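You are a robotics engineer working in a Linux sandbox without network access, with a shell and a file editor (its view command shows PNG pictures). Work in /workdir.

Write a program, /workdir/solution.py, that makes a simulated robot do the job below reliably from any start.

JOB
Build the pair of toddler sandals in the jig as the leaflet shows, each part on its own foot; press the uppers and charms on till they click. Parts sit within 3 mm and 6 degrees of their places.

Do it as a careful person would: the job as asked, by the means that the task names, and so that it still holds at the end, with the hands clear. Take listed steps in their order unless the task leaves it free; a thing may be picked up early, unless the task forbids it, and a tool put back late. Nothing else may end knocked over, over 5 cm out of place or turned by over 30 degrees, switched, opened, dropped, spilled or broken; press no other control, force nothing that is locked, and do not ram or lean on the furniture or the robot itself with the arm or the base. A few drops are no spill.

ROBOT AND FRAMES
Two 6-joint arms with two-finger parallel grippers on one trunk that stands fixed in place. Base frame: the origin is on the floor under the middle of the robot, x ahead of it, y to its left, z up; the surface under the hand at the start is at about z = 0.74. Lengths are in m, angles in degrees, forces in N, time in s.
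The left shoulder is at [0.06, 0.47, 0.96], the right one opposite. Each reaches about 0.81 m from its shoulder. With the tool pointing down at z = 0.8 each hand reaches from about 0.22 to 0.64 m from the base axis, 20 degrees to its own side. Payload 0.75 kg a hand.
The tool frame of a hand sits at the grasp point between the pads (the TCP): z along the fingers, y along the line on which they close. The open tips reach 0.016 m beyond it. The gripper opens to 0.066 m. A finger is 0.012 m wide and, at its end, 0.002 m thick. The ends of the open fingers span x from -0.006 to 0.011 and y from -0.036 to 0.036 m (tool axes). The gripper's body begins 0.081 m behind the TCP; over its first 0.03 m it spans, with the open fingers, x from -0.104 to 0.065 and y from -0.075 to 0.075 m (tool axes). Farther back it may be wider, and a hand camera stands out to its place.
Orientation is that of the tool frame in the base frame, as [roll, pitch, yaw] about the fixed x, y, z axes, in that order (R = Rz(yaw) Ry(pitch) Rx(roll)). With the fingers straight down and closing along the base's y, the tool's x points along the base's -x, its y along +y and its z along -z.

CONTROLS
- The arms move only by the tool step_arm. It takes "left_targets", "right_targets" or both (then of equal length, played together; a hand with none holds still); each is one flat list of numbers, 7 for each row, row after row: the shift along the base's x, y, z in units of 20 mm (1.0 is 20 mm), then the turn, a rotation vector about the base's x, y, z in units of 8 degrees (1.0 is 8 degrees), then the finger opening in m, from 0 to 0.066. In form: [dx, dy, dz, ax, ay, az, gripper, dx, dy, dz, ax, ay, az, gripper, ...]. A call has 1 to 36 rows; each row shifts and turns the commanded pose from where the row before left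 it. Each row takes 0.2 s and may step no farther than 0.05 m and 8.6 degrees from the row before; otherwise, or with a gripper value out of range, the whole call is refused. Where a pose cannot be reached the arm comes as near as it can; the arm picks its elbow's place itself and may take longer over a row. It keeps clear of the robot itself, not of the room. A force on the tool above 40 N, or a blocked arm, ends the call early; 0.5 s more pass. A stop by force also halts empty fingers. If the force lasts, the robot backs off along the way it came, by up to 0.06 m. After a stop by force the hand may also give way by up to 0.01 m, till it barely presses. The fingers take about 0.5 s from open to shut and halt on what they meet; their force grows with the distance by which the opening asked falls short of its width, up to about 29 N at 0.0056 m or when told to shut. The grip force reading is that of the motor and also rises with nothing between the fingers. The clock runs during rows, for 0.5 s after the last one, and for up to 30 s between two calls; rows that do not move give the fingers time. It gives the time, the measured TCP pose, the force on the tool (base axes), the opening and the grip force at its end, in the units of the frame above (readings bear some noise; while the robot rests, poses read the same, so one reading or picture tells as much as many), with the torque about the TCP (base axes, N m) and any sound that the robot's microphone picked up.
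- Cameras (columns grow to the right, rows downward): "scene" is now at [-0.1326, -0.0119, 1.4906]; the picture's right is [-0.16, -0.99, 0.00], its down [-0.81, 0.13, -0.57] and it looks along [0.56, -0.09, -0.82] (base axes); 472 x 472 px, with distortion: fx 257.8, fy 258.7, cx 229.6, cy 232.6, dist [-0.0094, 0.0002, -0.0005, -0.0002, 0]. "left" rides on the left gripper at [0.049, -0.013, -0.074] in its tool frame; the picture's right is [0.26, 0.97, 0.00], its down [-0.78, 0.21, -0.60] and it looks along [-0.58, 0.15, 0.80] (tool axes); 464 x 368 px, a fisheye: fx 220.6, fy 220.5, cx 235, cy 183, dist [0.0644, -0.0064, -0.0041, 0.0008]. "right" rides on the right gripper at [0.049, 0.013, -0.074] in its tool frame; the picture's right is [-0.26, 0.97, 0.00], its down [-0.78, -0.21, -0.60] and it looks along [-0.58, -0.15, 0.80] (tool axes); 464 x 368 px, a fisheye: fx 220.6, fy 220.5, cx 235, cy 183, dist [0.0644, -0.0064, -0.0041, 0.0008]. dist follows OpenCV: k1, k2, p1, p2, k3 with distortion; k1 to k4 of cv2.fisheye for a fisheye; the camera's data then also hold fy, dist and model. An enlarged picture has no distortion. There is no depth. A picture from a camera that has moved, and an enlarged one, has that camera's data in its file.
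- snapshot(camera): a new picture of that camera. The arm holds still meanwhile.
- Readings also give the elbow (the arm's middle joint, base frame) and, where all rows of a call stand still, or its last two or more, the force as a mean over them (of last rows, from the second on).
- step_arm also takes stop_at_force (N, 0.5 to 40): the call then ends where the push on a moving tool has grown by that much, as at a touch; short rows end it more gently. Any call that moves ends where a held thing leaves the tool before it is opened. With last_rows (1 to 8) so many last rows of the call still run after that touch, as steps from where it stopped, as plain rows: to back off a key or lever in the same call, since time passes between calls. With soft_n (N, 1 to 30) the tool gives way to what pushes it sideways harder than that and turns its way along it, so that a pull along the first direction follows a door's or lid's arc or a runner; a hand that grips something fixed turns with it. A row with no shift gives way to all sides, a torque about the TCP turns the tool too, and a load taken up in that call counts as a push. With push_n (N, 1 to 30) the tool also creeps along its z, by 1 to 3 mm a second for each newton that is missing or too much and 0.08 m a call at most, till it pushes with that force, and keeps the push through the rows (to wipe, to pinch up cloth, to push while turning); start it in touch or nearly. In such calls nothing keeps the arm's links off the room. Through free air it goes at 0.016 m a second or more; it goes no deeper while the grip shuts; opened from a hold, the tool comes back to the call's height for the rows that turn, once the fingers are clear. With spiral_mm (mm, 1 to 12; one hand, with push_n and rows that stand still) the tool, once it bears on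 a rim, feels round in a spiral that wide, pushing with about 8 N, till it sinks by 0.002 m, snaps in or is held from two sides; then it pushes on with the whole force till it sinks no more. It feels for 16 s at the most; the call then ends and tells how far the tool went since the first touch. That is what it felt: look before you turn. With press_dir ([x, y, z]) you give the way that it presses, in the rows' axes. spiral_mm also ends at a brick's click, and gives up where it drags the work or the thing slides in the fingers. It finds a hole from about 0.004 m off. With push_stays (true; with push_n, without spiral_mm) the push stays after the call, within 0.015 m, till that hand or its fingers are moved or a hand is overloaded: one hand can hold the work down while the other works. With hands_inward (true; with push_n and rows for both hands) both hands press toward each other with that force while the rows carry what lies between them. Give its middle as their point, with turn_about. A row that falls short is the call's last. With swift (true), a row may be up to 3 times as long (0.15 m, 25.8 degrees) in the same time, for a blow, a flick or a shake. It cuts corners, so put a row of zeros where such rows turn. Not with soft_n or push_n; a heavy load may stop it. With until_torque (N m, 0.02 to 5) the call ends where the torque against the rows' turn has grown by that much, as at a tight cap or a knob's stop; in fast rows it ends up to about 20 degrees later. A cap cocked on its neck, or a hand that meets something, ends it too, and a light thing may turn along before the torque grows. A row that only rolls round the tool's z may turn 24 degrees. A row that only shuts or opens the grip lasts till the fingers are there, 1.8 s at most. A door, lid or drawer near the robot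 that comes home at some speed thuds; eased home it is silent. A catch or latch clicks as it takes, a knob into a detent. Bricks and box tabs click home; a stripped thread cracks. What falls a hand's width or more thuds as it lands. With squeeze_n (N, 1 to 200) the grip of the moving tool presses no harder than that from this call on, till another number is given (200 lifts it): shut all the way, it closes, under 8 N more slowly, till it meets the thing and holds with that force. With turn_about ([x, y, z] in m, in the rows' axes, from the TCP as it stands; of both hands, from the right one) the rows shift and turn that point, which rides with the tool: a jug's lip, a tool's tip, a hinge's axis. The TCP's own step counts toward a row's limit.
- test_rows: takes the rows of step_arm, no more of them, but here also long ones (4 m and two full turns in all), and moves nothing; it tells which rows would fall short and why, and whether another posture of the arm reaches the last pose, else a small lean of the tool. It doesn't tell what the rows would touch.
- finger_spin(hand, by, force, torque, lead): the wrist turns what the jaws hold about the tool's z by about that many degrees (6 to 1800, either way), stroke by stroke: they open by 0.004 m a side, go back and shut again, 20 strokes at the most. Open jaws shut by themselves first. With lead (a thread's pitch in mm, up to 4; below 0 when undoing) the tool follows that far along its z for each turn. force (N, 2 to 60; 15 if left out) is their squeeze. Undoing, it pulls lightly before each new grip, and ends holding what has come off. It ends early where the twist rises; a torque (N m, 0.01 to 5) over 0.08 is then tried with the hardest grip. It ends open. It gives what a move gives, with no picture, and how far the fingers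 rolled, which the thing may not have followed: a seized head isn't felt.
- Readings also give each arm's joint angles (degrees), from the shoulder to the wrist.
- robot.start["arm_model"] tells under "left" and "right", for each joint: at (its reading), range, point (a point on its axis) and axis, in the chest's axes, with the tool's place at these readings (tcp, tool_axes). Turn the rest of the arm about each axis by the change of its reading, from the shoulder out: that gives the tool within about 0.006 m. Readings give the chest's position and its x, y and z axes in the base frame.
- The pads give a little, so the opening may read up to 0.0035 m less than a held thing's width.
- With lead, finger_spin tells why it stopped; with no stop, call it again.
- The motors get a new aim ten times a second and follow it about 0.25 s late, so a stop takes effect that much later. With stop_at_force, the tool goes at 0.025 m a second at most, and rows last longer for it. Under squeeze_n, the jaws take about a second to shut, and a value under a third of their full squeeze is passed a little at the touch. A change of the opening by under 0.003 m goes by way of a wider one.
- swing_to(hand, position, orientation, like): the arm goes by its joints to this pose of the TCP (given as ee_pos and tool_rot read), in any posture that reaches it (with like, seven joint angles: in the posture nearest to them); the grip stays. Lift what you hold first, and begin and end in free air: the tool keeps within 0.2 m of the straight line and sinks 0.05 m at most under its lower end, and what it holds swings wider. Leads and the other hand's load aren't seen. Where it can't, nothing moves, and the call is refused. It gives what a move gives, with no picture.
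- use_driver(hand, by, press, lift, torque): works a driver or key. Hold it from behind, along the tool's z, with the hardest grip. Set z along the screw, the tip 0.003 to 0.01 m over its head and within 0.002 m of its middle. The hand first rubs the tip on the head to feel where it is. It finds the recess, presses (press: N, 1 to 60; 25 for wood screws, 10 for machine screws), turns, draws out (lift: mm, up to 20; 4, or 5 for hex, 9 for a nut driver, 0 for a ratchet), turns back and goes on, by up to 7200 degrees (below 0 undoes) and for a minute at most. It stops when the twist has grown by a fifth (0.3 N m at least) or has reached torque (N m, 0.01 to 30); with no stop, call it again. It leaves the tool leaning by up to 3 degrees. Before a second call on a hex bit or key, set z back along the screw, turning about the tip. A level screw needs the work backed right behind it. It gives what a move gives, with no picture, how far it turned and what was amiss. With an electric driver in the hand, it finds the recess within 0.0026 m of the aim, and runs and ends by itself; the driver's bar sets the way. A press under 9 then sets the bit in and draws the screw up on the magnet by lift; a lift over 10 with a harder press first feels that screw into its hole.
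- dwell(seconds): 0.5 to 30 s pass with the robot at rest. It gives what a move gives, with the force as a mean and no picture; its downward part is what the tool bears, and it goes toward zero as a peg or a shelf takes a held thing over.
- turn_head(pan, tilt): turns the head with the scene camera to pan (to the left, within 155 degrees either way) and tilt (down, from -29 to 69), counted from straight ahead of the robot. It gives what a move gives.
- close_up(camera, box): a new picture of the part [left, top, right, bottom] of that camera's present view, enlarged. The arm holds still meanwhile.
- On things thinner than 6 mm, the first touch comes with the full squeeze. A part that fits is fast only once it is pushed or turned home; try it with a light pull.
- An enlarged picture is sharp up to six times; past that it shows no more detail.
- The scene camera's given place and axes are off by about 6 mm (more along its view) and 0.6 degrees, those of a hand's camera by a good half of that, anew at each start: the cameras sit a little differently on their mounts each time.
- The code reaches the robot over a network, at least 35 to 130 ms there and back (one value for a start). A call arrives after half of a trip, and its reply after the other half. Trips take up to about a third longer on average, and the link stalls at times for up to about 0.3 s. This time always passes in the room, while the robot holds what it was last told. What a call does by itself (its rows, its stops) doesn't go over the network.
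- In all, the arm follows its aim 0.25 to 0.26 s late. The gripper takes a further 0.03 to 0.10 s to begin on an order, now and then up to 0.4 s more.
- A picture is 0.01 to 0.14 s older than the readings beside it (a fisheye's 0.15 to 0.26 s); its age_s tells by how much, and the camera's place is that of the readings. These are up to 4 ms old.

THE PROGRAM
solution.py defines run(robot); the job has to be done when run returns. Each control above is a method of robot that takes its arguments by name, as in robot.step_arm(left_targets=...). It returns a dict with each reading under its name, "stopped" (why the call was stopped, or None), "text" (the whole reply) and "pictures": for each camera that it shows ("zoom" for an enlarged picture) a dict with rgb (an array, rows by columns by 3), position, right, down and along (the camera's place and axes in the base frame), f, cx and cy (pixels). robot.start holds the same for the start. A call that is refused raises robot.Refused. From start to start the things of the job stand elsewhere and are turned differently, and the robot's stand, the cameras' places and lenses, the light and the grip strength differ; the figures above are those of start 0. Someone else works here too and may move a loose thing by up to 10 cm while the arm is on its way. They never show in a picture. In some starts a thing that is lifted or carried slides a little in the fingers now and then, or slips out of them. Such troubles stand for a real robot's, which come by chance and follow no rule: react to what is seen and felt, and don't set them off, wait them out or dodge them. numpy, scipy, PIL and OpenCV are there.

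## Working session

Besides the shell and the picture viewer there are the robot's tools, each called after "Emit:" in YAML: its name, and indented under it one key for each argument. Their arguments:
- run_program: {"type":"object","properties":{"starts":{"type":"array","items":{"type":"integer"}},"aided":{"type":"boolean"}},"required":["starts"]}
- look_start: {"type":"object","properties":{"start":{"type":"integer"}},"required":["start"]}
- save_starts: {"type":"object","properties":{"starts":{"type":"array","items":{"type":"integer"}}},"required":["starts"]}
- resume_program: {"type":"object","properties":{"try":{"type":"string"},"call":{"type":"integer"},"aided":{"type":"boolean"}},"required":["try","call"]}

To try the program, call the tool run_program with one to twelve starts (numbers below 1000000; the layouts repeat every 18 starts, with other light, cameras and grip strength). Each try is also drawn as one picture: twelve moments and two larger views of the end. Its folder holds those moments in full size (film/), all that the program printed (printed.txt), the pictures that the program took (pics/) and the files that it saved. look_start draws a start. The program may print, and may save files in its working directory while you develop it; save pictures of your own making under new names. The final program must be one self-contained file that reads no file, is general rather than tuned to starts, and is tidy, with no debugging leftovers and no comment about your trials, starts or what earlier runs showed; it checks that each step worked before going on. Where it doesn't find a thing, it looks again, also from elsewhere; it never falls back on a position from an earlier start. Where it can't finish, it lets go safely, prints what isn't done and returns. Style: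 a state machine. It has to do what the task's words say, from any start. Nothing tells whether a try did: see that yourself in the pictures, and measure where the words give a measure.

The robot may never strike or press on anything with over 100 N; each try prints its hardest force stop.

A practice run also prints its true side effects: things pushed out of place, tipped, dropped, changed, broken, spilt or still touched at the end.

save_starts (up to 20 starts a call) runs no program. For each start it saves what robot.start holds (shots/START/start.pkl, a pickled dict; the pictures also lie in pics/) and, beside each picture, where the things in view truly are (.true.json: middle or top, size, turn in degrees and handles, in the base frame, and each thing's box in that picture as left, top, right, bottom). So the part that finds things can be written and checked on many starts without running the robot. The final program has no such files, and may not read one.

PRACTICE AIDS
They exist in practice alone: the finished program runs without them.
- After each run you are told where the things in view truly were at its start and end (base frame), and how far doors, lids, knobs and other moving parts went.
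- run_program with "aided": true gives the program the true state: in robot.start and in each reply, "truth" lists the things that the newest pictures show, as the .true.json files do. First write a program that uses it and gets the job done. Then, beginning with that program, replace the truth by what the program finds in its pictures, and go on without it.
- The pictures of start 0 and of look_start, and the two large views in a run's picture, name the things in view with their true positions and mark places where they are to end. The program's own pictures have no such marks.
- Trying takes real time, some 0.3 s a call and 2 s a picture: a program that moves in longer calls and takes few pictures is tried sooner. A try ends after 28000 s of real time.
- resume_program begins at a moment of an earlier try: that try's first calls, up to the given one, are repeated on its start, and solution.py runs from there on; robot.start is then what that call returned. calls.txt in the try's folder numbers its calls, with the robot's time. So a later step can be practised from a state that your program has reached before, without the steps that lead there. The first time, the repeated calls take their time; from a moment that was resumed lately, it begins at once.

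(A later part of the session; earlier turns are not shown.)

```bash
cd /workdir; cat src/30_shapes.py; cat src/params.json
```

```text
# ---------------------------------------------------------------- the parts' shapes
# All in mm for the left foot, in the axes of its sole: x to the right, y to the toe. The right foot is its mirror.

#PARAMS
THICK = 8.0


def sole_outline(n=96):
    points = np.reshape(S['outline'], (-1, 2))
    spline = CubicSpline(np.arange(len(points) + 1), np.r_[points, points[:1]], bc_type='periodic')
    return spline(np.linspace(0, len(points), n, endpoint=False))


def pegs():
    return np.reshape(S['pegs'], (3, 2, 2))


def level(z):
    return lambda xy, lift: ring(xy, z + lift)


def sole_mesh(kind, foot):
    mesh = Mesh()
    colour = {'outsole': 'brown', 'midsole': 'white', 'footbed': 'teal'}[kind]
    mesh.prism(sole_outline(), 0, THICK, colour, 'any' if kind == 'midsole' else None)
    mesh.letter(foot, S['sole letter ' + foot], level(THICK), 'black' if kind == 'midsole' else 'white', colour)
    peg, shoulder, tip, hole = S['peg']
    for centre in pegs().reshape(-1, 2):
        if kind == 'outsole':
            mesh.post(centre, [(peg, THICK), (peg, shoulder), (0.5, tip)], colour, n=8)
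        else:
            mesh.sheet(oval(centre, hole, n=12), THICK + 0.05, 'any', drawn=True)
    if kind == 'midsole':
        for x, y, a, b in (S['ball hole'], S['heel hole']):
            mesh.sheet(oval((x, y), a, b, 32), THICK + 0.05, 'any', drawn=True)
    return mesh.finish(foot)


def cushion_mesh(kind):
    mesh = Mesh()
    mesh.prism(oval((0, 0), *S[kind], n=40), 0, THICK + 0.1, 'yellow' if kind == 'ball cushion' else 'purple')
    return mesh.finish()


def charm_outline(kind):
    """A charm as it is worn. The radii of a lobed one run from the middle of a lobe to the notch beside it."""
    _, lobes, first_lobe = CHARMS[kind]
    if kind == 'heart':
        t = np.linspace(2 * np.pi, 0, 48, endpoint=False)
        wide, tall, lift = S[kind]
        rise = 13 * np.cos(t) - 5 * np.cos(2 * t) - 2 * np.cos(3 * t) - np.cos(4 * t)
        return np.c_[wide * 16 * np.sin(t) ** 3, tall * rise + lift]
    period = np.r_[S[kind], S[kind][-2:0:-1]]
    angles = np.radians(first_lobe) + np.linspace(0, 2 * np.pi, len(period) * lobes, endpoint=False)
    return np.tile(period, lobes)[:, None] * np.c_[np.cos(angles), np.sin(angles)]


def charm_mesh(kind):
    mesh = Mesh()
    mesh.prism(charm_outline(kind), 0, THICK, CHARMS[kind][0])
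    return mesh.finish()


CHARMS = {'clover': ('green', 4, 45), 'star': ('yellow', 5, 90), 'flower': ('pink', 6, 0), 'heart': ('red', 1, -90)}


def add_sockets(mesh, row, colour):
    radius, height = S['socket']
    for centre in pegs()[row]:
        mesh.post(centre, [(radius, 0), (radius, height)], colour, n=12)


def arched_mesh(kind, foot):
    """A toe cap or strap: arches across the sole, lined and trimmed in cyan, with a stud on top."""
    colour, row = ('navy', 0) if kind == 'toe cap' else ('orange', 1)
    stations = np.reshape(S[kind], (-1, 4))
    ys = stations[:, 0]
    section = PchipInterpolator(ys, stations[:, 1:])
    power, wall, trim, front_trim = S[kind + ' shell']
    t = np.linspace(0, np.pi, 21)
    t = t - 0.35 * np.sin(2 * t)
    across, up = np.sign(np.cos(t)) * np.abs(np.cos(t)) ** (2 / power), np.abs(np.sin(t)) ** (2 / power)

    def arch(y, inset=0.0):
        left, right, height = section(y)
        half = (right - left) / 2 - inset
        return np.c_[(left + right) / 2 + half * across, np.full(len(t), y), max(height - inset, 0.1) * up]

    def on_top(xy, lift):
        left, right, height = section(xy[:, 1]).T
        u = np.abs(2 * xy[:, 0] - left - right) / (right - left)
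        return ring(xy, height * (1 - u ** power) ** (1 / power) + lift)

    inner = np.r_[ys[0], ys[0] + trim, (ys[:-1] + ys[1:]) / 2, ys[1:-1], ys[-1] - front_trim, ys[-1]]
    inner = np.sort(inner)
    mesh = Mesh()
    outside = ['cyan'] + [colour] * (len(inner) - 3) + ['cyan']
    mesh.skin([arch(ys[0], wall)] + [arch(y) for y in inner] + [arch(y, wall) for y in ys[::-1]],
              ['cyan'] + outside + ['cyan'] * len(ys), closed=False)
    add_sockets(mesh, row, colour)
    x, y, seat = S[kind + ' stud']
    disc, stud, shoulder, tip = S['stud']
    mesh.post((x, y), [(disc, seat - 4), (disc, seat)], colour, n=16)  #DISC
    mesh.post((x, y), [(stud, seat), (stud, seat + shoulder), (stud / 2, seat + tip)], colour)  #STUD
    for layout in S[kind + ' letters ' + foot].reshape(2, -1):
        mesh.letter(foot, layout, on_top, 'white', colour)
    return mesh.finish(foot, (x, y, 0))


def heel_cup_mesh(foot):
    """An upright wall round the heel."""
    table = np.reshape(S['heel cup'], (-1, 3))
    path = CubicSpline(np.arange(len(table)), table)(np.linspace(0, len(table) - 1, 2 * len(table) - 1))
    tangent = np.gradient(path[:, :2], axis=0)
    out = tangent[:, ::-1] * (1, -1) / np.linalg.norm(tangent, axis=1, keepdims=True)
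    wall, trim, lean = S['heel cup shell']
    xy, top = path[:, :2], path[:, 2]
    high = xy + out * (lean * top / 40)[:, None]
    rings = [ring(xy, 0), ring(high, top - trim), ring(high, top), ring(high - wall * out, top), ring(xy - wall * out, 0)]
    mesh = Mesh()
    mesh.skin(rings, ['navy', 'cyan', 'cyan', 'cyan'], closed=False)
    add_sockets(mesh, 2, 'navy')
    back = np.abs(xy[:, 0]) < 19

    def on_back(xz, lift):
        return np.c_[xz[:, 0], np.interp(xz[:, 0], xy[back, 0], xy[back, 1]) - lean * xz[:, 1] / 40 - 0.2 - lift, xz[:, 1]]

    mesh.letter(foot, S['heel cup letter ' + foot], on_back, 'white', 'navy')
    return mesh.finish(foot, (*pegs()[2].mean(0), 0))


def jig_mesh():
    """The jig's plate with its printed outlines."""
    mesh = Mesh()
    half_x, half_y, thick, foot_x, foot_y, line = S['jig']
    plate = np.array([(-half_x, -half_y), (half_x, -half_y), (half_x, half_y), (-half_x, half_y)])
    mesh.prism(plate, -thick, 0, 'grey')
    outline = sole_outline()
    width = S['jig line'][0]
    for foot, side in (('L', 1), ('R', -1)):
        bands = [(outline + d * normals(outline) + (-foot_x, foot_y)) * (side, 1) for d in (line - width, line + width)]
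        mesh.skin([ring(band, 0.05) for band in bands], 'white')
    for centre in S['jig pins'].reshape(-1, 2):
        mesh.post(centre, S['jig pin'].reshape(-1, 2), 'any', n=8)
    left, right = S['jig letters'].reshape(2, -1)
    mesh.letter('L', left, level(0), 'white', 'grey')
    mesh.letter('R', right, lambda xy, lift: ring(xy * (-1, 1), lift), 'white', 'grey')
    return mesh.finish(origin=(0, 0, -thick))


@lru_cache(maxsize=None)
def mesh_for(kind, foot):
    return jig_mesh() if kind == 'jig' else part_mesh(kind, foot)


def part_mesh(kind, foot):
    if kind in ('outsole', 'midsole', 'footbed'):
        return sole_mesh(kind, foot)
    if kind in ('toe cap', 'strap'):
        return arched_mesh(kind, foot)
    if kind == 'heel cup':
        return heel_cup_mesh(foot)
    return charm_mesh(kind) if kind in CHARMS else cushion_mesh(kind)


def finger_sections(opening):
    """Cross-sections of both fingers in the tool's axes, from the tip back."""
    z, back, front, inner, outer = np.reshape(S['finger'], (-1, 5)).T
    corners = np.array([(back, inner, z), (front, inner, z), (front, outer, z), (back, outer, z)]).transpose(2, 0, 1)
    return [(corners + (0, opening / MM / 2, 0)) * (1, side, 1) for side in (1, -1)]


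def fingers_mesh(opening):
    mesh = Mesh()
    for sections in finger_sections(opening):
        mesh.skin(np.r_[[np.tile(sections[0].mean(0), (4, 1)) + 0.01 * (sections[0] - sections[0].mean(0))], sections], 'black')
    return mesh.finish()
{"outline": [-2.879, -79.934, 7.807, -78.964, 15.178, -75.285, 21.128, -69.018, 24.603, -60.855, 24.225, -52.542, 22.764, -44.672, 22.065, -36.732, 21.587, -28.781, 21.501, -20.847, 21.85, -13.139, 23.583, -5.484, 26.002, 2.019, 28.571, 9.639, 30.721, 17.57, 31.461, 25.795, 31.391, 33.886, 31.257, 41.81, 30.969, 49.821, 30.709, 57.933, 29.021, 66.141, 24.846, 73.37, 18.036, 77.99, 10.18, 79.669, 2.177, 79.638, -5.495, 78.232, -12.707, 75.105, -18.994, 70.617, -23.942, 64.933, -27.217, 58.14, -28.707, 50.55, -29.596, 42.673, -30.72, 34.801, -31.205, 26.94, -31.086, 19.058, -30.418, 11.117, -29.366, 3.255, -28.261, -4.644, -27.168, -12.587, -26.51, -20.628, -25.946, -28.646, -25.501, -36.668, -25.072, -44.673, -24.817, -52.657, -24.217, -60.417, -21.584, -67.785, -16.377, -73.875, -11.764, -76.901], "pegs": [-23.457, 46.651, 25.143, 46.766, -24.031, 5.759, 21.644, 5.761, -19.095, -50.136, 18.182, -50.381], "peg": [2.222, 28.048, 30.818, 2.628], "ball hole": [0.048, 28.743, 14.555, 15.567], "heel hole": [0.14, -52.123, 11.591, 13.58], "ball cushion": [13.239, 14.154], "heel cushion": [10.149, 12.11], "star": [11.32, 10.966, 10.062, 8.806, 7.556, 6.568, 6.207], "flower": [10.36, 10.171, 9.942, 9.52, 9.012, 8.33, 7.501], "clover": [10.99, 10.893, 10.65, 10.242, 9.628, 8.827, 7.117], "heart": [0.629, 0.618, 0.0], "socket": [5.376, 8.303], "stud": [7.5, 2.0, 3.5, 5.0], "toe cap": [38.493, -30.586, 30.967, 28.498, 50.024, -28.952, 30.379, 28.17, 60.357, -26.655, 29.834, 25.72, 68.638, -19.931, 27.033, 21.161, 74.603, -13.339, 22.867, 13.649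, 79.725, 0.51, 11.119, 1.207], "toe cap shell": [2.88, 2.71, 1.292, 0.49], "toe cap stud": [1.103, 53.154, 29.0], "strap": [-8.409, -27.665, 22.856, 39.913, 7.002, -29.599, 27.453, 38.665, 18.348, -30.897, 30.785, 36.742], "strap shell": [2.909, 2.337, 1.366, 1.426], "strap stud": [-0.025, 5.384, 40.0], "heel cup": [-27.184, -40.923, 26.212, -26.058, -44.939, 28.837, -26.007, -52.986, 32.89, -25.349, -61.181, 36.602, -22.372, -68.839, 38.194, -16.688, -74.953, 39.456, -9.218, -79.193, 40.393, -0.799, -80.146, 40.623, 7.588, -78.947, 40.346, 14.819, -74.822, 39.642, 20.399, -68.586, 38.27, 23.501, -60.673, 36.619, 23.15, -52.646, 32.921, 21.522, -44.821, 29.002, 20.202, -34.932, 22.566, 20.554, -28.286, 16.814], "heel cup shell": [3.034, 1.059, -2.184], "jig": [109.798, 109.496, 9.782, 56.506, 5.205, 0.379], "jig line": [0.815], "jig pins": [-44.1, 88.7, -91.1, 49.2, -20.7, 49.2, -86.9, -34.8, -29.1, -34.8, -50.9, -78.8, 56.5, 88.7, 20.7, 49.2, 91.1, 49.2, 29.1, -34.8, 86.9, -34.8, 61.5, -78.8], "jig pin": [3.5, 0.0, 3.5, 5.0, 1.2, 9.0], "jig letters": [-28.262, -93.785, 23.992, 24.925, -0.177, -29.516, -93.992, 24.173, 24.32, -0.131], "sole letter L": [-1.399, -21.736, 18.059, 18.764, -0.123], "sole letter R": [-2.49, -21.971, 17.198, 17.625, 0.007], "toe cap letters L": [-16.069, 50.823, 12.349, 9.925, 0.98, 17.967, 50.958, 12.352, 10.07, 0.426], "toe cap letters R": [-16.607, 50.781, 10.697, 8.486, 0.926, 17.644, 50.693, 10.643, 8.329, -0.011], "strap letters L": [-17.521, 5.004, 12.356, 9.122, -0.802, 15.957, 5.003, 12.351, 11.346, 2.521], "strap letters R": [-17.727, 4.88, 10.873, 8.091, -0.157, 15.302, 5.051, 10.624, 9.231, 1.42], "heel cup letter L": [-2.871, 19.133, 19.633, 17.587, 0.079], "heel cup letter R": [-1.773, 18.802, 17.56, 20.32, 0.116], "finger": [16.516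, -1.875, 7.832, -0.004, 2.166, -22.446, -16.341, 15.438, 4.078, 19.705, -36.338, -21.478, 18.319, 5.515, 25.053, -41.444, -23.346, 23.207, 6.034, 25.375, -45.703, -24.885, 26.517, 6.479, 25.836, -50.321, -26.697, 26.894, 6.984, 26.31, -54.283, -26.414, 25.095, 7.404, 26.753, -57.017, -24.014, 22.183, 7.97, 27.057, -58.503, -19.394, 18.408, 7.85, 26.938, -80.4, -19.279, 18.523, 7.85, 26.938], "glyph L": [-7.289, -10.16, 7.187, -10.175, 7.178, -6.668, -3.169, -6.639, -3.005, 10.037, -7.147, 10.016], "glyph R": [-9.259, -10.038, -4.875, -10.02, -4.94, -2.414, -0.236, -2.496, 4.363, -10.063, 9.253, -10.029, 3.906, -1.719, 6.88, 0.151, 8.128, 3.986, 7.021, 7.62, 4.412, 9.535, 0.814, 10.068, -9.292, 10.029], "glyph R eye": [-4.959, 0.922, 0.609, 0.97, 2.937, 1.633, 3.832, 3.806, 2.992, 5.956, 0.392, 6.624, -4.966, 6.671]}
```

```bash
cd /workdir; cat src/40_vision.py
```

```text
# ---------------------------------------------------------------- pictures and colours

WOOD = np.array([200.0, 165.0, 112.0])
# hue and its tolerance, then the ranges of saturation and of brightness, in a picture balanced on the table's wood
LOOKS = np.array([
    (0, 999, -1, 2, -1, 9),              # any
    (0, 999, -1, 2, -1, 0.24),           # black
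    (0, 999, -1, 0.4, 0.1, 0.55),        # grey
    (0, 999, -1, 0.27, 0.5, 9),          # white
    (28, 8, 0.6, 2, 0.1, 0.78),          # brown
    (181, 14, 0.35, 2, 0.12, 9),         # teal
    (192, 14, 0.35, 2, 0.12, 9),         # cyan
    (232, 20, 0.35, 2, 0.08, 9),         # navy
    (19, 9, 0.55, 2, 0.25, 9),           # orange
    (51, 8, 0.5, 2, 0.35, 9),            # yellow
    (274, 18, 0.25, 2, 0.2, 9),          # purple
    (337, 18, 0.17, 0.68, 0.25, 9),      # pink
    (125, 35, 0.22, 2, 0.1, 9),          # green
    (358, 11, 0.5, 2, 0.2, 9),           # red
    (36, 9, 0.27, 0.6, 0.35, 9),         # wood
], np.float32)


def likeness(hsv, colour):
    """How well pixels match a colour, from 0 to 1. The colour may be an array that fits the pixels' shape."""
    hue, tolerance, s_low, s_high, v_low, v_high = np.moveaxis(LOOKS[colour], -1, 0)
    h, s, v = hsv[..., 0], hsv[..., 1], hsv[..., 2]
    return (np.clip(0.5 + (tolerance - np.abs(wrap(h - hue))) / (0.7 * np.minimum(tolerance, 20)), 0, 1)
            * np.clip(0.5 + np.minimum(s - s_low, s_high - s) / 0.12, 0, 1)
            * np.clip(0.5 + np.minimum(v - v_low, v_high - v) / 0.1, 0, 1))


def wood_gain(rgb):
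    """Gains that give the table's wood its standard colour, or None where too little wood is in view."""
    pixels = rgb[::3, ::3].reshape(-1, 1, 3).astype(np.float32)
    h, s, v = cv2.cvtColor(pixels, cv2.COLOR_RGB2HSV)[:, 0].T
    woody = (h > 12) & (h < 62) & (s > 0.2) & (s < 0.66) & (v > 60)
    if woody.mean() < 0.06:
        return None
    return WOOD / np.median(pixels[woody & (v >= np.median(v[woody])), 0], axis=0)


class Picture:
    """One picture; `mount` is the camera's pose in the frame that carries it."""

    def __init__(self, data, gain=None):
        self.raw = data['rgb']
        self.size = np.array(self.raw.shape[1::-1])
        self.focal = np.array([data['f'], data.get('fy', data['f'])], float)
        self.centre = np.array([data['cx'], data['cy']], float)
        self.dist = data.get('dist')
        self.fisheye = data.get('model') == 'fisheye'
        axes = np.array([data['right'], data['down'], data['along']], float).T
        self.stated = pose(data['position'], Rotation.from_matrix(axes).as_matrix())
        self.mount = self.stated
        self.gain = wood_gain(self.raw) if gain is None else gain
        if self.gain is None:
            self.gain = np.ones(3)
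        self.rgb = (self.raw * (self.gain / 255)).astype(np.float32)
        self._maps = {}

    def colour_map(self, colour):
        if colour not in self._maps:
            self._maps[colour] = likeness(cv2.cvtColor(self.rgb, cv2.COLOR_RGB2HSV), colour)
        return self._maps[colour]

    def ground(self, eye, pixels, height):
        """Where the rays of some pixels meet a level plane."""
        camera = eye @ self.mount
        rays = self.rays(np.asarray(pixels, float)) @ camera[:3, :3].T
        return camera[:3, 3] + rays * (height - camera[2, 3]) / np.minimum(rays[..., 2:], -1e-3)

    def where(self, eye, points):
        return self.project(apply(inverse(eye @ self.mount), np.asarray(points, float)))

    def sharpness(self, eye, point):
        """Pixels to the metre at a point."""
        return self.focal[0] / np.linalg.norm((eye @ self.mount)[:3, 3] - point)

    def colour_maps(self, colours, pad):
        return np.array([np.pad(cv2.GaussianBlur(self.colour_map(c), (0, 0), 1.0), pad) for c in colours])

    def _bent(self, angle):
        """Distance from the picture's centre, in focal lengths, of a ray at this angle to the axis."""
        if self.fisheye:
            return angle * np.polyval([*self.dist[::-1], 1], angle ** 2)
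        r = np.tan(np.minimum(angle, 1.4))
        return r if self.dist is None else r * np.polyval([self.dist[1], self.dist[0], 1], np.minimum(r, 2) ** 2)

    def project(self, points):
        """Pixels of points given in the camera's axes."""
        r = np.maximum(np.hypot(points[..., 0], points[..., 1]), 1e-12)
        scale = self._bent(np.minimum(np.arctan2(r, points[..., 2]), 1.5)) / r
        return self.centre + self.focal * points[..., :2] * scale[..., None]

    def rays(self, pixels):
        xy = (pixels - self.centre) / self.focal
        r = np.maximum(np.hypot(xy[..., 0], xy[..., 1]), 1e-12)
        table = np.linspace(0, 1.4, 2000)
        angle = np.interp(r, self._bent(table), table)
        return np.concatenate([xy * (np.sin(angle) / r)[..., None], np.cos(angle)[..., None]], -1)

    def shows(self, pixels, margin=3):
        inside = ((pixels > margin) & (pixels < self.size - 1 - margin)).all(-1)
        return inside & (np.linalg.norm(pixels - self.centre, axis=-1) < 1.12 * self.focal[0]) if self.fisheye else inside

    def sample(self, pixels):
        pixels = pixels.astype(np.float32)
        return cv2.remap(self.rgb, pixels[..., 0], pixels[..., 1], cv2.INTER_LINEAR, borderMode=cv2.BORDER_REPLICATE)


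# ---------------------------------------------------------------- fitting meshes to pictures

class Body:
    """A mesh at a pose, in the room or (carried) in the frame that carries the camera.

    `doubt` tells how far a fit may move it; None holds it fixed. A mute body only hides others."""

    def __init__(self, mesh, T, doubt=None, carried=False, mute=False):
        self.mesh, self.T, self.prior, self.doubt, self.carried, self.mute = mesh, T, T, doubt, carried, mute
        self.seen, self.support = 0, 0.0

    def middle(self):
        return apply(self.T, self.mesh.middle)

    def in_camera(self, picture, eye):
        return inverse(picture.mount) @ (self.T if self.carried else inverse(eye) @ self.T)


def cast(rays, bodies, poses):
    """Distance, colour and body index of the first thing that each ray meets."""
    depth = np.full(len(rays), np.inf)
    colour, owner = np.zeros(len(rays), int), np.full(len(rays), -1)
    for k, (body, T) in enumerate(zip(bodies, poses)):
        mesh = body.mesh
        middle = apply(T, mesh.middle)
        near = np.flatnonzero(middle @ middle - (rays @ middle) ** 2 < mesh.radius ** 2)
        if not len(near):
            continue
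        a, b, c = apply(T, mesh.vertices)[mesh.faces].transpose(1, 0, 2)
        sides = np.array([np.cross(a, b), np.cross(b, c), np.cross(c, a)])
        volume = np.einsum('ij,ij->i', sides[0], c)
        sides = (sides * np.sign(volume)[:, None]).transpose(0, 2, 1).astype(np.float32)
        for chunk in np.array_split(near, 1 + len(near) * len(volume) // 400000):
            d = rays[chunk].astype(np.float32)
            u, v, w = d @ sides[0], d @ sides[1], d @ sides[2]
            i, j = np.nonzero(np.minimum(np.minimum(u, v), w) > 0)
            t = np.abs(volume[j]) / (u[i, j] + v[i, j] + w[i, j])
            order = np.argsort(-t)
            i, j, t = chunk[i[order]], j[order], t[order]
            nearer = t < depth[i]
            depth[i[nearer]], colour[i[nearer]], owner[i[nearer]] = t[nearer], mesh.colours[j[nearer]], k
    return depth, colour, owner


class Edges:
    """Points on the bodies' visible colour edges in one picture."""

    def __init__(self, picture, eye, bodies, spacing=4.0):
        poses = [body.in_camera(picture, eye) for body in bodies]
        found = [self._candidates(picture, k, body.mesh, T, spacing)
                 for k, (body, T) in enumerate(zip(bodies, poses)) if not body.mute]
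        owner, ends, share, local, point, pixel, normal = (np.concatenate(column) for column in zip(*found))
        rays = picture.rays(np.concatenate([pixel + k * normal for k in (0, -0.3, 0.3, -2, 2)]))
        depth, colour, hit = (a.reshape(5, -1) for a in cast(rays, bodies, poses))
        keep = (depth[0] > np.linalg.norm(point, axis=1) - 0.4 * MM) & (colour[1] != colour[2])
        keep &= ~np.array([body.mute for body in bodies] + [False])[hit[1:3]].any(0)
        colour[1:3] *= colour[1:3] == colour[3:]  # the colour of a thin band is blurred away
        keep &= ((hit[1:3] == owner) & (colour[1:3] > 0)).any(0)
        swap = (hit[1] != owner) | (colour[1] == 0)
        self.picture, self.owner, self.local = picture, owner[keep], local[keep]
        self.ends, self.share = ends[keep], share[keep]
        self.normal = np.where(swap[:, None], -normal, normal)[keep]
        self.inside, self.outside = np.where(swap, colour[2], colour[1])[keep], np.where(swap, colour[1], colour[2])[keep]

    @staticmethod
    def _candidates(picture, k, mesh, T, spacing):
        v = apply(T, mesh.vertices)
        a, b, c, d = mesh.edges.T
        plane = np.cross(v[a], v[b])
        drawn = (c < 0) | (np.einsum('ij,ij->i', plane, v[c]) * np.einsum('ij,ij->i', plane, v[d]) > 0)
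        ends = mesh.edges[drawn & (v[a, 2] > 0.005) & (v[b, 2] > 0.005), :2]
        length = np.linalg.norm(picture.project(v[ends[:, 0]]) - picture.project(v[ends[:, 1]]), axis=1)
        run = np.r_[0, np.cumsum(np.minimum(length, 600))]
        at = np.arange(spacing / 2, run[-1], spacing)
        which = np.searchsorted(run, at) - 1
        ends, share = ends[which], ((at - run[which]) / np.diff(run)[which])[:, None]
        local = mesh.vertices[ends[:, 0]] * (1 - share) + mesh.vertices[ends[:, 1]] * share
        point = apply(T, local)
        pixel = picture.project(point)
        along = picture.project(point + 0.01 * (v[ends[:, 1]] - v[ends[:, 0]])) - pixel
        normal = along[:, ::-1] * (1, -1) / np.maximum(np.linalg.norm(along, axis=1, keepdims=True), 1e-12)
        keep = picture.shows(pixel)
        return [column[keep] for column in (np.full(len(at), k), ends, share, local, point, pixel, normal)]

    def locate(self, eye, bodies):
        self.poses = np.array([body.in_camera(self.picture, eye) for body in bodies])[self.owner]
        self.point = np.einsum('nij,nj->ni', self.poses[:, :3, :3], self.local) + self.poses[:, :3, 3]
        self.pixel = self.picture.project(self.point)

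    def search(self, reach):
        """Looks across each edge for the step between its two colours."""
        gap = 4
        offsets = np.arange(-reach - gap / 2, reach + gap / 2 + 0.1, 0.5)
        line = self.pixel[:, None] + offsets[:, None] * self.normal[:, None]
        side = (self.normal[:, ::-1] * (1, -1))[:, None]
        rgb = sum(self.picture.sample(line + k * side) for k in (-0.8, 0, 0.8)) / 3
        hsv = cv2.cvtColor(rgb, cv2.COLOR_RGB2HSV)
        slope = np.linalg.norm(rgb[:, 2:] - rgb[:, :-2], axis=2)
        before, here, after = (slope[:, gap - 1 + k:len(offsets) - gap - 1 + k] for k in (-1, 0, 1))
        inner, outer = likeness(hsv, self.inside[:, None]), likeness(hsv, self.outside[:, None])
        n = here.shape[1]
        inner_here = np.maximum(inner[:, :n], inner[:, 2:n + 2])
        inner_there = np.minimum(inner[:, -n:], inner[:, -n - 2:-2])
        outer_there = np.maximum(outer[:, -n:], outer[:, -n - 2:-2])
        match = inner_here * (1 - 0.85 * inner_there) * (0.4 + 0.6 * outer_there)
        strength = np.minimum(here / 0.05, 1) * match * (here >= before) * (here > after)
        offsets = offsets[gap:-gap]
        best = (strength * np.sqrt(here) * np.exp(-(offsets / reach) ** 2)).argmax(1)
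        before, here, after, self.weight = (a[np.arange(len(best)), best] for a in (before, here, after, strength))
        fine = 0.25 * (after - before) / np.maximum(2 * here - before - after, 1e-9)
        self.found = self.pixel + (offsets[best] + np.clip(fine, -0.25, 0.25))[:, None] * self.normal

    def slide(self, span, step=2):
        """The shift in the picture that puts most edges on their colours, and the share that it puts there."""
        pad = span + 8
        maps = self.picture.colour_maps(np.unique(self.inside), pad)
        layer = np.searchsorted(np.unique(self.inside), self.inside)[:, None]
        shifts = np.mgrid[-span:span + 1:step, -span:span + 1:step].reshape(2, -1).T
        score = 0
        for sign in (1, -1):
            x, y = np.round(self.pixel - sign * 2.5 * self.normal + pad).astype(int).T
            score = score + sign * maps[layer, y[:, None] + shifts[:, 1], x[:, None] + shifts[:, 0]].mean(0)
        best = (score * (1 - 0.15 * (shifts ** 2).sum(1) / max(span, 1) ** 2)).argmax()
        return shifts[best], score[best]

    def misses(self):
        return np.einsum('ij,ij->i', self.found - self.pixel, self.normal)

    def slopes(self):
        """Change of each edge's position in the picture with the point's place in the camera's axes."""
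        moved = self.picture.project(self.point[:, None] + 1e-5 * np.eye(3))
        return np.einsum('nkj,nj->nk', moved - self.pixel[:, None], self.normal) / 1e-5


def fit(pictures, eye, doubt, bodies, reaches=(10, 6, 4, 2.5), spacing=4.0):
    """Moves the camera's carrier (`eye`) and the bodies till their edges lie on those in the pictures.

    Returns the eye's pose and its covariance. Each body is told how many edge points it has in view
    (`seen`) and which share of them was found in place (`support`)."""
    prior = eye
    variances = [np.eye(6) * 1e-14 if d is None else np.diag(d ** 2) if d.ndim == 1 else d
                 for d in [doubt] + [b.doubt for b in bodies]]
    doubts = np.sqrt(np.concatenate([np.diag(v) for v in variances]))
    firmness = block_diag(*[np.linalg.inv(v) for v in variances])
    in_room = np.array([not body.carried for body in bodies])
    for reach in reaches:
        sets = [Edges(picture, eye, bodies, spacing) for picture in pictures]
        sets = [edges for edges in sets if len(edges.owner)]
        for edges in sets:
            edges.locate(eye, bodies)
            edges.search(reach)
        for scale in (reach / 2, reach / 4, reach / 6):
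            offset = np.concatenate([untwist(inverse(prior) @ eye)] + [untwist(inverse(b.prior) @ b.T) for b in bodies])
            normal, pull = firmness.copy(), -firmness @ offset
            for edges in sets:
                miss, slope = edges.misses(), edges.slopes()
                rows = np.zeros((len(miss), len(bodies) + 1, 6))
                g = slope @ edges.picture.mount[:3, :3].T
                rows[:, 0] = -np.c_[g, np.cross(apply(edges.picture.mount, edges.point), g)] * in_room[edges.owner, None]
                g = np.einsum('ni,nij->nj', slope, edges.poses[:, :3, :3])
                rows[np.arange(len(miss)), edges.owner + 1] = np.c_[g, np.cross(edges.local, g)]
                rows = rows.reshape(len(miss), -1)
                weight = edges.weight / (1 + (miss / scale) ** 2) / max(1.0, scale) ** 2
                normal += rows.T @ (rows * weight[:, None])
                pull += rows.T @ (miss * weight)
            covariance = np.linalg.inv(normal * np.outer(doubts, doubts)) * np.outer(doubts, doubts)
            steps = (covariance @ pull).reshape(-1, 6)
            eye = eye @ twist(steps[0])
            for body, step in zip(bodies, steps[1:]):
                body.T = body.T @ twist(step)
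            for edges in sets:
                edges.locate(eye, bodies)
    for k, body in enumerate(bodies):
        good = [((edges.weight > 0.15) & (np.abs(edges.misses()) < 1.2))[edges.owner == k] for edges in sets]
        good = np.concatenate(good + [np.zeros(0, bool)])
        body.seen, body.support = len(good), good.mean() if len(good) else 0.0
        body.error = np.sqrt(np.diag(covariance)[6 * k + 6:6 * k + 12])
    return eye, covariance[:6, :6]


def aim(picture, eye, bodies, span):
    """Turns the eye so that the bodies in the room fall roughly where the picture shows them."""
    edges = Edges(picture, eye, bodies, spacing=6.0)
    if len(edges.owner) < 8:
        return eye
    edges.locate(eye, bodies)
    shift, _ = edges.slide(span)
    middle = np.median(edges.pixel, axis=0)
    was, now = picture.rays(np.array([middle, middle + shift]))
    return eye @ picture.mount @ twist(np.r_[0, 0, 0, np.cross(now, was)]) @ inverse(picture.mount)
```

```bash
cd /workdir; cat src/45_find.py src/50_kinematics.py src/60_bench.py
```

```text
# ---------------------------------------------------------------- finding things

TABLE = 0.74
# the colour of each kind of thing, and the turn after which it looks the same again
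KINDS = {'jig': ('grey', 360), 'toe cap': ('navy', 360), 'heel cup': ('navy', 360), 'strap': ('orange', 360),
         'footbed': ('teal', 360), 'outsole': ('brown', 360), 'midsole': ('white', 360),
         'ball cushion': ('yellow', 180), 'heel cushion': ('purple', 180),
         'clover': ('green', 90), 'star': ('yellow', 72), 'flower': ('pink', 60), 'heart': ('red', 360)}
SOLES, CUSHIONS = ('outsole', 'midsole', 'footbed'), ('ball cushion', 'heel cushion')
UPPERS = ('toe cap', 'heel cup', 'strap')


def feet_of(kind):
    return 'LR' if kind in SOLES + UPPERS else 'L'


def stencil(picture, eye, mesh, T, shrink):
    """The mesh's colours as a shrunk picture would show them (-1: uncovered), and the patch's top left pixel."""
    points, colours = mesh.cloud(mesh.radius / 45)
    points = apply(inverse(eye @ picture.mount) @ T, points)
    order = np.argsort(-np.einsum('ij,ij->i', points, points))
    pixels = np.round((picture.project(points[order]) + 0.5) / shrink - 0.5).astype(int)
    corner = pixels.min(0) - 4
    x, y = (pixels - corner).T
    patch = np.full((y.max() + 5, x.max() + 5), -1, np.int8)
    patch[y, x] = colours[order]
    return patch, corner


def outline_mask(picture, eye, bodies, grow):
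    """The pixels that some bodies cover, grown by a few."""
    mask = np.zeros(picture.size[::-1], np.uint8)
    for body in bodies:
        points = apply(body.in_camera(picture, eye), body.mesh.vertices)
        pixels = np.round(picture.project(points)).astype(np.int32)
        for face in body.mesh.faces[picture.shows(pixels, -300)[body.mesh.faces].all(1) & (points[body.mesh.faces, 2] > 0.005).all(1)]:
            cv2.fillConvexPoly(mask, pixels[face], 1)
    return cv2.dilate(mask, np.ones((2 * grow + 1,) * 2, np.uint8)) > 0


def lying(mesh, xy, R, floor=TABLE):
    """The pose of a mesh that rests on a level floor, turned by R, with its middle above xy."""
    middle = R @ mesh.middle
    return pose((xy[0] - middle[0], xy[1] - middle[1], floor - (mesh.vertices @ R[2]).min()), R)


def rough_matches(picture, eye, kind, mesh, poses, span):
    """Slides each pose of a mesh by up to `span` to where its colours match best; gives (score, pose), best first."""
    spot = apply(poses[0], mesh.middle)
    sharpness = picture.sharpness(eye, spot)
    shrink = max(1.0, sharpness * mesh.radius / 32)
    reach = int(sharpness * span / shrink) + 1
    pad = 200
    maps = {c: np.pad(cv2.resize(np.float32(picture.colour_map(c)), None, fx=1 / shrink, fy=1 / shrink, interpolation=cv2.INTER_AREA), pad)
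            for c in np.unique(mesh.colours) if c}
    main = COLOUR[KINDS[kind][0]]
    found = []
    for T in poses:
        patch, corner = stencil(picture, eye, mesh, T, shrink)
        low, high = corner + pad - reach, corner + pad + reach + patch.shape[::-1]
        if (low < 0).any() or (high > maps[main].shape[::-1]).any():
            continue
        covered = cv2.morphologyEx((patch >= 0).astype(np.uint8), cv2.MORPH_CLOSE, np.ones((2, 2), np.uint8))
        rim = cv2.dilate(covered, np.ones((7, 7), np.uint8)) > covered
        score = sum(cv2.matchTemplate(image[low[1]:high[1], low[0]:high[0]],
                                      np.float32((patch == c) - (c == main) * 1.5 * rim), cv2.TM_CCORR)
                    for c, image in maps.items()) / (patch > 0).sum()
        _, best, _, at = cv2.minMaxLoc(score)
        middle = apply(T, mesh.middle)
        moved = picture.ground(eye, picture.where(eye, middle) + (np.array(at) - reach) * shrink, middle[2])
        found.append((best, shifted(T, moved - middle)))
    return sorted(found, key=lambda match: -match[0])


def identify(picture, eye, kind, foot, xy, span, others=(), floor=TABLE, lies=(np.eye(3),)):
    """The body of this kind and foot that best fits the picture near xy; its `score` tells how well."""
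    mesh, period = mesh_for(kind, foot), KINDS[kind][1]
    poses = [lying(mesh, xy, turn('z', yaw) @ lie, floor) for lie in lies for yaw in np.arange(0, period, 12)]
    tried = []
    for rough, T in rough_matches(picture, eye, kind, mesh, poses, span):
        if len(tried) == (4 if kind in UPPERS + ('jig',) else 2) or rough < max([0.2] + [0.7 * b.rough for b in tried]):
            break
        if all(np.degrees(np.linalg.norm(untwist(inverse(b.T) @ T)[3:])) > 25 for b in tried):
            body = Body(mesh, T, flat_doubt(T, 4, 10, z=8 if kind == 'jig' else 0.02))
            step = max(1.0, picture.sharpness(eye, T[:3, 3]) * MM)
            fit([picture], eye, None, [body, *others], (6 * step, 4 * step, 3, 2.5), spacing=3 if mesh.radius < 0.05 else 5)
            body.kind, body.foot, body.rough, body.score = kind, foot, rough, body.support + 0.3 * rough
            tried.append(body)
    return max(tried, key=lambda b: b.score, default=None)


def flat_doubt(T, xy, yaw, z=0.02, tilt=0.02):
    """Covariance of a pose that can slide and turn on a level surface."""
    R = block_diag(T[:3, :3].T, T[:3, :3].T)
    return R @ np.diag(spread(xy, z, tilt, yaw) ** 2) @ R.T


def blobs(mask, least):
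    """The innermost pixel of each patch of a mask that has at least so many pixels, largest first."""
    count, labels, stats, _ = cv2.connectedComponentsWithStats(mask.astype(np.uint8))
    depth = cv2.GaussianBlur(mask.astype(np.float32), (0, 0), 6)
    order = [k for k in np.argsort(-stats[:, 4]) if k and stats[k, 4] >= least]
    return [np.unravel_index((depth * (labels == k)).argmax(), mask.shape)[::-1] for k in order]


def largest(mask):
    contours, _ = cv2.findContours(mask.astype(np.uint8), cv2.RETR_EXTERNAL, cv2.CHAIN_APPROX_NONE)
    return max(contours, key=cv2.contourArea)[:, 0] if contours else None


def find_furniture(picture, eye):
    """The corners of the table's top, and the two lower corners of the leaflet (None where it isn't seen)."""
    cell = 0.004
    grid = np.stack([*np.meshgrid(np.arange(0.05, 1.15, cell), np.arange(-1.0, 1.0, cell), indexing='ij')], -1)
    pixels = picture.where(eye, np.dstack([grid, np.full(grid.shape[:2], TABLE)]))
    hsv = cv2.cvtColor(picture.sample(pixels), cv2.COLOR_RGB2HSV)
    wood = (likeness(hsv, COLOUR['wood']) > 0.4) & picture.shows(pixels)
    top = largest(cv2.morphologyEx(wood.astype(np.uint8), cv2.MORPH_OPEN, np.ones((3, 3), np.uint8)))
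    if top is None:
        return None, None
    corners = cv2.boxPoints(cv2.minAreaRect(top))
    inside = cv2.fillConvexPoly(np.zeros(wood.shape, np.uint8), np.round(corners).astype(np.int32), 1) > 0
    paper = largest(cv2.morphologyEx(((hsv[..., 1] < 0.2) & (hsv[..., 2] > 0.45) & inside).astype(np.uint8), cv2.MORPH_CLOSE, np.ones((2, 2), np.uint8)))
    table = grid[0, 0] + corners[:, ::-1].astype(float) * cell
    if paper is None:
        return table, None
    sheet = cv2.fillPoly(np.zeros(wood.shape, np.uint8), [paper], 1)
    sheet = cv2.morphologyEx(cv2.morphologyEx(sheet, cv2.MORPH_CLOSE, np.ones((1, 25), np.uint8)), cv2.MORPH_OPEN, np.ones((3, 45), np.uint8))
    points = grid[sheet > 0]
    if not len(points):
        return table, None
    return table, np.array([points[(points @ (-2, side)).argmax()] for side in (1, -1)])


# ---------------------------------------------------------------- kinematics
# Joint angles are in degrees: waist, shoulder, elbow, forearm roll, wrist pitch, wrist roll.

SIDES = {'left': 1, 'right': -1}
UPPER_ARM, FOREARM, HAND, CRANK = 0.30594, 0.300, 0.1998, 11.31
SHOULDER = np.array([0.06, 0.47, 0.96])


def tool_at(side, q):
    waist = turn('z', -side * q[0])
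    forearm = waist @ turn('y', q[1] + q[2])
    R = forearm @ turn('z', -side * q[3]) @ turn('y', q[4]) @ turn('z', -side * q[5])
    upper_arm = waist @ turn('y', q[1] + CRANK)
    return pose(SHOULDER * (1, side, 1) + UPPER_ARM * upper_arm[:, 2] + FOREARM * forearm[:, 2] + HAND * R[:, 2], R)


def joints_at(side, T):
    """Joint angles for one tool pose or an array of them; not a number where a pose is out of reach."""
    R = T[..., :3, :3]
    x, y, z = np.moveaxis(T[..., :3, 3] - HAND * R[..., 2] - SHOULDER * (1, side, 1), -1, 0)
    cosine = (x * x + y * y + z * z - UPPER_ARM ** 2 - FOREARM ** 2) / (2 * UPPER_ARM * FOREARM)
    bend = np.arccos(np.where(np.abs(cosine) <= 1, cosine, np.nan))
    waist = np.arctan2(y, x)
    lean = np.arctan2(np.hypot(x, y), z) - np.arctan2(FOREARM * np.sin(bend), UPPER_ARM + FOREARM * np.cos(bend))
    cw, sw, cp, sp = (f(a)[..., None] for a in (waist, lean + bend) for f in (np.cos, np.sin))
    ahead, across = cw * R[..., 0, :] + sw * R[..., 1, :], cw * R[..., 1, :] - sw * R[..., 0, :]
    under, along = cp * ahead - sp * R[..., 2, :], sp * ahead + cp * R[..., 2, :]
    q = [-side * waist, lean, bend, -side * np.arctan2(across[..., 2], under[..., 2]),
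         np.arccos(np.clip(along[..., 2], -1, 1)), -side * np.arctan2(along[..., 1], -along[..., 0])]
    return np.degrees(np.stack(q, -1)) + (0, -CRANK, CRANK, 0, 0, 0)


def levers(q):
    """The pull of gravity on each joint, about 1 at its greatest."""
    s1, s2, s3, s4 = np.sin(np.radians([q[1] + CRANK, q[1] + q[2], q[3], q[4]]))
    c2, c3, c4 = np.cos(np.radians([q[1] + q[2], q[3], q[4]]))
    elbow = 0.88 * s2 + 0.12 * (s2 * c4 + c2 * s4 * c3)
    return np.array([0, 0.62 * s1 + 0.38 * elbow, elbow, -s2 * s4 * s3, s2 * c4 * c3 + c2 * s4, 0])


def jacobian(side, q):
    """Shift (m) and turn (rad) of the tool, in the base's axes, for a degree of each joint."""
    T = tool_at(side, q)
    columns = []
    for step in np.eye(6) * 0.01:
        moved = tool_at(side, q + step)
        columns.append(np.r_[moved[:3, 3] - T[:3, 3], untwist(moved @ inverse(T))[3:]] / 0.01)
    return np.array(columns).T


# ---------------------------------------------------------------- the bench and what lies on it

# the leaflet's steps in their order, and its charms: the foot and the upper that each one goes on
STEPS = ('outsole', 'midsole', 'ball cushion', 'heel cushion', 'footbed', 'toe cap', 'heel cup', 'strap')
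CHARM_PLACES = {'clover': ('L', 'toe cap'), 'star': ('L', 'strap'), 'flower': ('R', 'toe cap'), 'heart': ('R', 'strap')}
SEARCH_ORDER = (('grey', ('jig',)), ('navy', ('toe cap', 'heel cup')), ('orange', ('strap',)), ('teal', ('footbed',)),
                ('cyan', UPPERS), ('brown', ('outsole',)), ('white', ('midsole',)), ('yellow', ('ball cushion', 'star')),
                ('purple', ('heel cushion',)), ('green', ('clover',)), ('pink', ('flower',)), ('red', ('heart',)))


class Part:
    """A thing of the job. T is its pose in the room, or None while that is not known."""

    def __init__(self, kind, foot):
        self.kind, self.foot = kind, foot
        self.shape = (kind, foot if foot in feet_of(kind) else 'L')
        self.mesh = mesh_for(*self.shape)
        self.name = kind if kind == 'jig' else {'L': 'left ', 'R': 'right '}[foot] + kind
        self.T, self.state = None, 'loose'


class Bench:
    """The table as the scene camera shows it."""

    def __init__(self, robot):
        self.robot = robot
        self.jig = Part('jig', 'L')
        self.parts = [Part(kind, foot) for kind in STEPS for foot in 'LR']
        self.parts += [Part(kind, foot) for kind, (foot, _) in CHARM_PLACES.items()]
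        self.table = self.leaflet = None

    def part(self, kind, foot):
        return next(p for p in self.parts if (p.kind, p.foot) == (kind, foot))

    def known(self):
        return [p for p in [self.jig] + self.parts if p.T is not None and p.state != 'held']

    def furniture(self):
        """Outlines and heights of the robot's own stand and of the leaflet."""
        blocks = [(np.array([(-0.1, -1), (0.18, -1), (0.18, 1), (-0.1, 1)]), 0.83)]
        blocks += [(oval((SHOULDER[0], SHOULDER[1] * side), 0.11), 1.05) for side in SIDES.values()]
        if self.leaflet is not None:
            a, b = self.leaflet
            along = (a - b) / np.linalg.norm(a - b)
            back = np.array([along[1], -along[0]])
            a, b = a + 0.012 * along - 0.008 * back, b - 0.012 * along - 0.008 * back
            blocks.append((np.array([a, b, b + 0.17 * back, a + 0.17 * back]), TABLE + 0.33))
        return blocks

    def seat(self, part):
        """Where a part belongs, given where the things that bear it are."""
        if part.kind in CHARMS:
            upper = self.part(CHARM_PLACES[part.kind][1], part.foot)
            return upper.T @ pose(UP * S[upper.kind + ' stud'][2] * MM)
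        mirror = np.array([1 if part.foot == 'L' else -1, 1, 1]) * MM
        if part.kind == 'outsole':
            _, _, thick, foot_x, foot_y, _ = S['jig']
            return self.jig.T @ pose(mirror * (-foot_x, foot_y, thick))
        xy = {'ball cushion': S['ball hole'], 'heel cushion': S['heel hole'], 'toe cap': S['toe cap stud'],
              'strap': S['strap stud'], 'heel cup': pegs()[2].mean(0)}.get(part.kind, (0, 0))
        layer = 3 if part.kind in UPPERS else 2 if part.kind == 'footbed' else 1
        return self.part('outsole', part.foot).T @ pose(mirror * (*xy[:2], layer * THICK))

    def seats(self, part):
        """All poses at which a part may be let go over its seat. A cushion falls the rest of the way into its hole."""
        fall = 5.4 * MM if part.kind in CUSHIONS else 0
        return np.array([self.seat(part) @ flat(0, 0, fall, yaw) for yaw in range(0, 360, KINDS[part.kind][1])])

    def overview(self, pan, tilt):
        """Turns the head and finds the table and the leaflet."""
        self.robot.turn_head(pan=pan, tilt=tilt)
        self.view = Picture(self.robot.snapshot(camera='scene')['pictures']['scene'])
        self.eye, self.view.mount = self.view.stated, np.eye(4)
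        self.table, self.leaflet = find_furniture(self.view, self.eye)

    def zoom(self, point, half):
        """An enlarged picture of what lies within `half` of a point."""
        side = half * self.view.sharpness(self.eye, point)
        centre = np.clip(self.view.where(self.eye, point), side, self.view.size - side)
        reply = self.robot.close_up(camera='scene', box=np.r_[centre - side, centre + side].tolist())
        picture = Picture(reply['pictures']['zoom'], self.view.gain)
        picture.mount = inverse(self.view.stated) @ picture.stated
        return picture

    def on_table(self, picture):
        """The pixels that show the table's top or what lies on it, without the leaflet."""
        pixels = np.mgrid[:picture.size[1], :picture.size[0]][::-1].transpose(1, 2, 0)
        xy = picture.ground(self.eye, pixels[::4, ::4], TABLE + 0.005)[..., :2]
        inside = depth_inside(self.table, xy) > 0.008
        if self.leaflet is not None:
            inside &= depth_inside(np.r_[self.leaflet, self.leaflet[::-1] * 2 - self.eye[:2, 3]], xy) < -0.015
        return cv2.resize(inside.astype(np.uint8), tuple(picture.size), interpolation=cv2.INTER_NEAREST) > 0

    def tiles(self):
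        along = np.linspace(self.table[:, 1].min() + 0.17, self.table[:, 1].max() - 0.17, 4)
        return [(self.table[:, 0].mean() - 0.06, y, TABLE) for y in along]

    def search(self, wanted, spots):
        """Looks for some parts round some spots of the table; gives the pictures in which it found them."""
        for part in wanted:
            part.T = None
        tiles = [self.zoom(np.array(spot), 0.26) for spot in spots]
        bodies = [Body(p.mesh, p.T, mute=True) for p in self.known()]
        free = [self.on_table(tile) & ~outline_mask(tile, self.eye, bodies, 2) for tile in tiles]
        sightings, pictures = [], []
        for colour, kinds in SEARCH_ORDER:
            parts = [p for p in wanted if p.kind in kinds]
            shapes = list(dict.fromkeys(p.shape for p in parts))
            for tile, spot, unexplained in zip(tiles, spots, free):
                mask = tile.colour_map(COLOUR[colour]) > 0.5
                for _ in range(6):
                    if sum(any(seen[s].score > 0.75 for s in shapes if s in seen) for seen in sightings) >= len(parts):
                        break
                    radius = min(p.mesh.radius for p in parts)
                    scale = radius * tile.sharpness(self.eye, spot)
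                    found = blobs(mask & unexplained, 0.12 * scale ** 2)
                    if not found:
                        break
                    mask &= cv2.circle(np.ones(mask.shape, np.uint8), tuple(map(int, found[0])), int(scale / 2), 0, -1) > 0
                    point = tile.ground(self.eye, found[0], TABLE + parts[0].mesh.middle[2])
                    picture = self.zoom(point, max(0.15, 1.5 * radius))
                    matches = self.matches(picture, shapes, point, 0.01 + 0.7 * radius, bodies)
                    if matches:
                        best = max(matches.values(), key=lambda body: body.score)
                        bodies.append(Body(best.mesh, best.T, mute=True))
                        sightings.append(matches)
                        pictures.append(picture)
                        for other, pixels in zip(tiles, free):
                            pixels &= ~outline_mask(other, self.eye, [best], 3)
        scores = np.array([[seen[p.shape].score if p.shape in seen else 0 for seen in sightings] for p in wanted])
        for i, j in zip(*linear_sum_assignment(scores, maximize=True)):
            if scores[i, j]:
                wanted[i].T = sightings[j][wanted[i].shape].T
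        self.sightings = sightings
        return pictures

    def matches(self, picture, shapes, point, span, bodies):
        """Those of some shapes that fit the picture near a point, other than where something known lies."""
        near = [b for b in bodies if np.linalg.norm(b.middle() - point) < b.mesh.radius + 2 * span + 0.06]
        found = {shape: identify(picture, self.eye, *shape, point[:2], span, near) for shape in shapes}
        return {shape: body for shape, body in found.items() if body and body.score > 0.5
                and all(np.linalg.norm(body.middle() - b.middle()) > 0.4 * min(b.mesh.radius, body.mesh.radius) for b in near)}

    def calibrate(self, pictures, reaches):
        """Sets the scene camera so that the parts, whose sizes are known, all lie on the table."""
        parts = self.known()
        poses = [flat(*p.T[:2, 3], TABLE, yaw_of(p.T)) for p in parts]
        bodies = [Body(p.mesh, T, flat_doubt(T, 20, 3)) for p, T in zip(parts, poses)]
        self.eye, _ = fit(pictures, self.eye, spread(4, 6, 0.6, 0.6), bodies, reaches, spacing=6)
        for part, body in zip(parts, bodies):
            part.T = body.T
        self.table, self.leaflet = find_furniture(self.view, self.eye)
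        return bodies

    def survey(self):
        self.overview(0, 52)
        pictures = self.search([self.jig], self.tiles()[1:3])
        self.calibrate(pictures, (12, 8, 5, 3, 2.5))
        pictures = self.search(self.parts, self.tiles())
        self.calibrate(pictures[::2], (4, 3, 2.5, 2.5))
        return pictures
```

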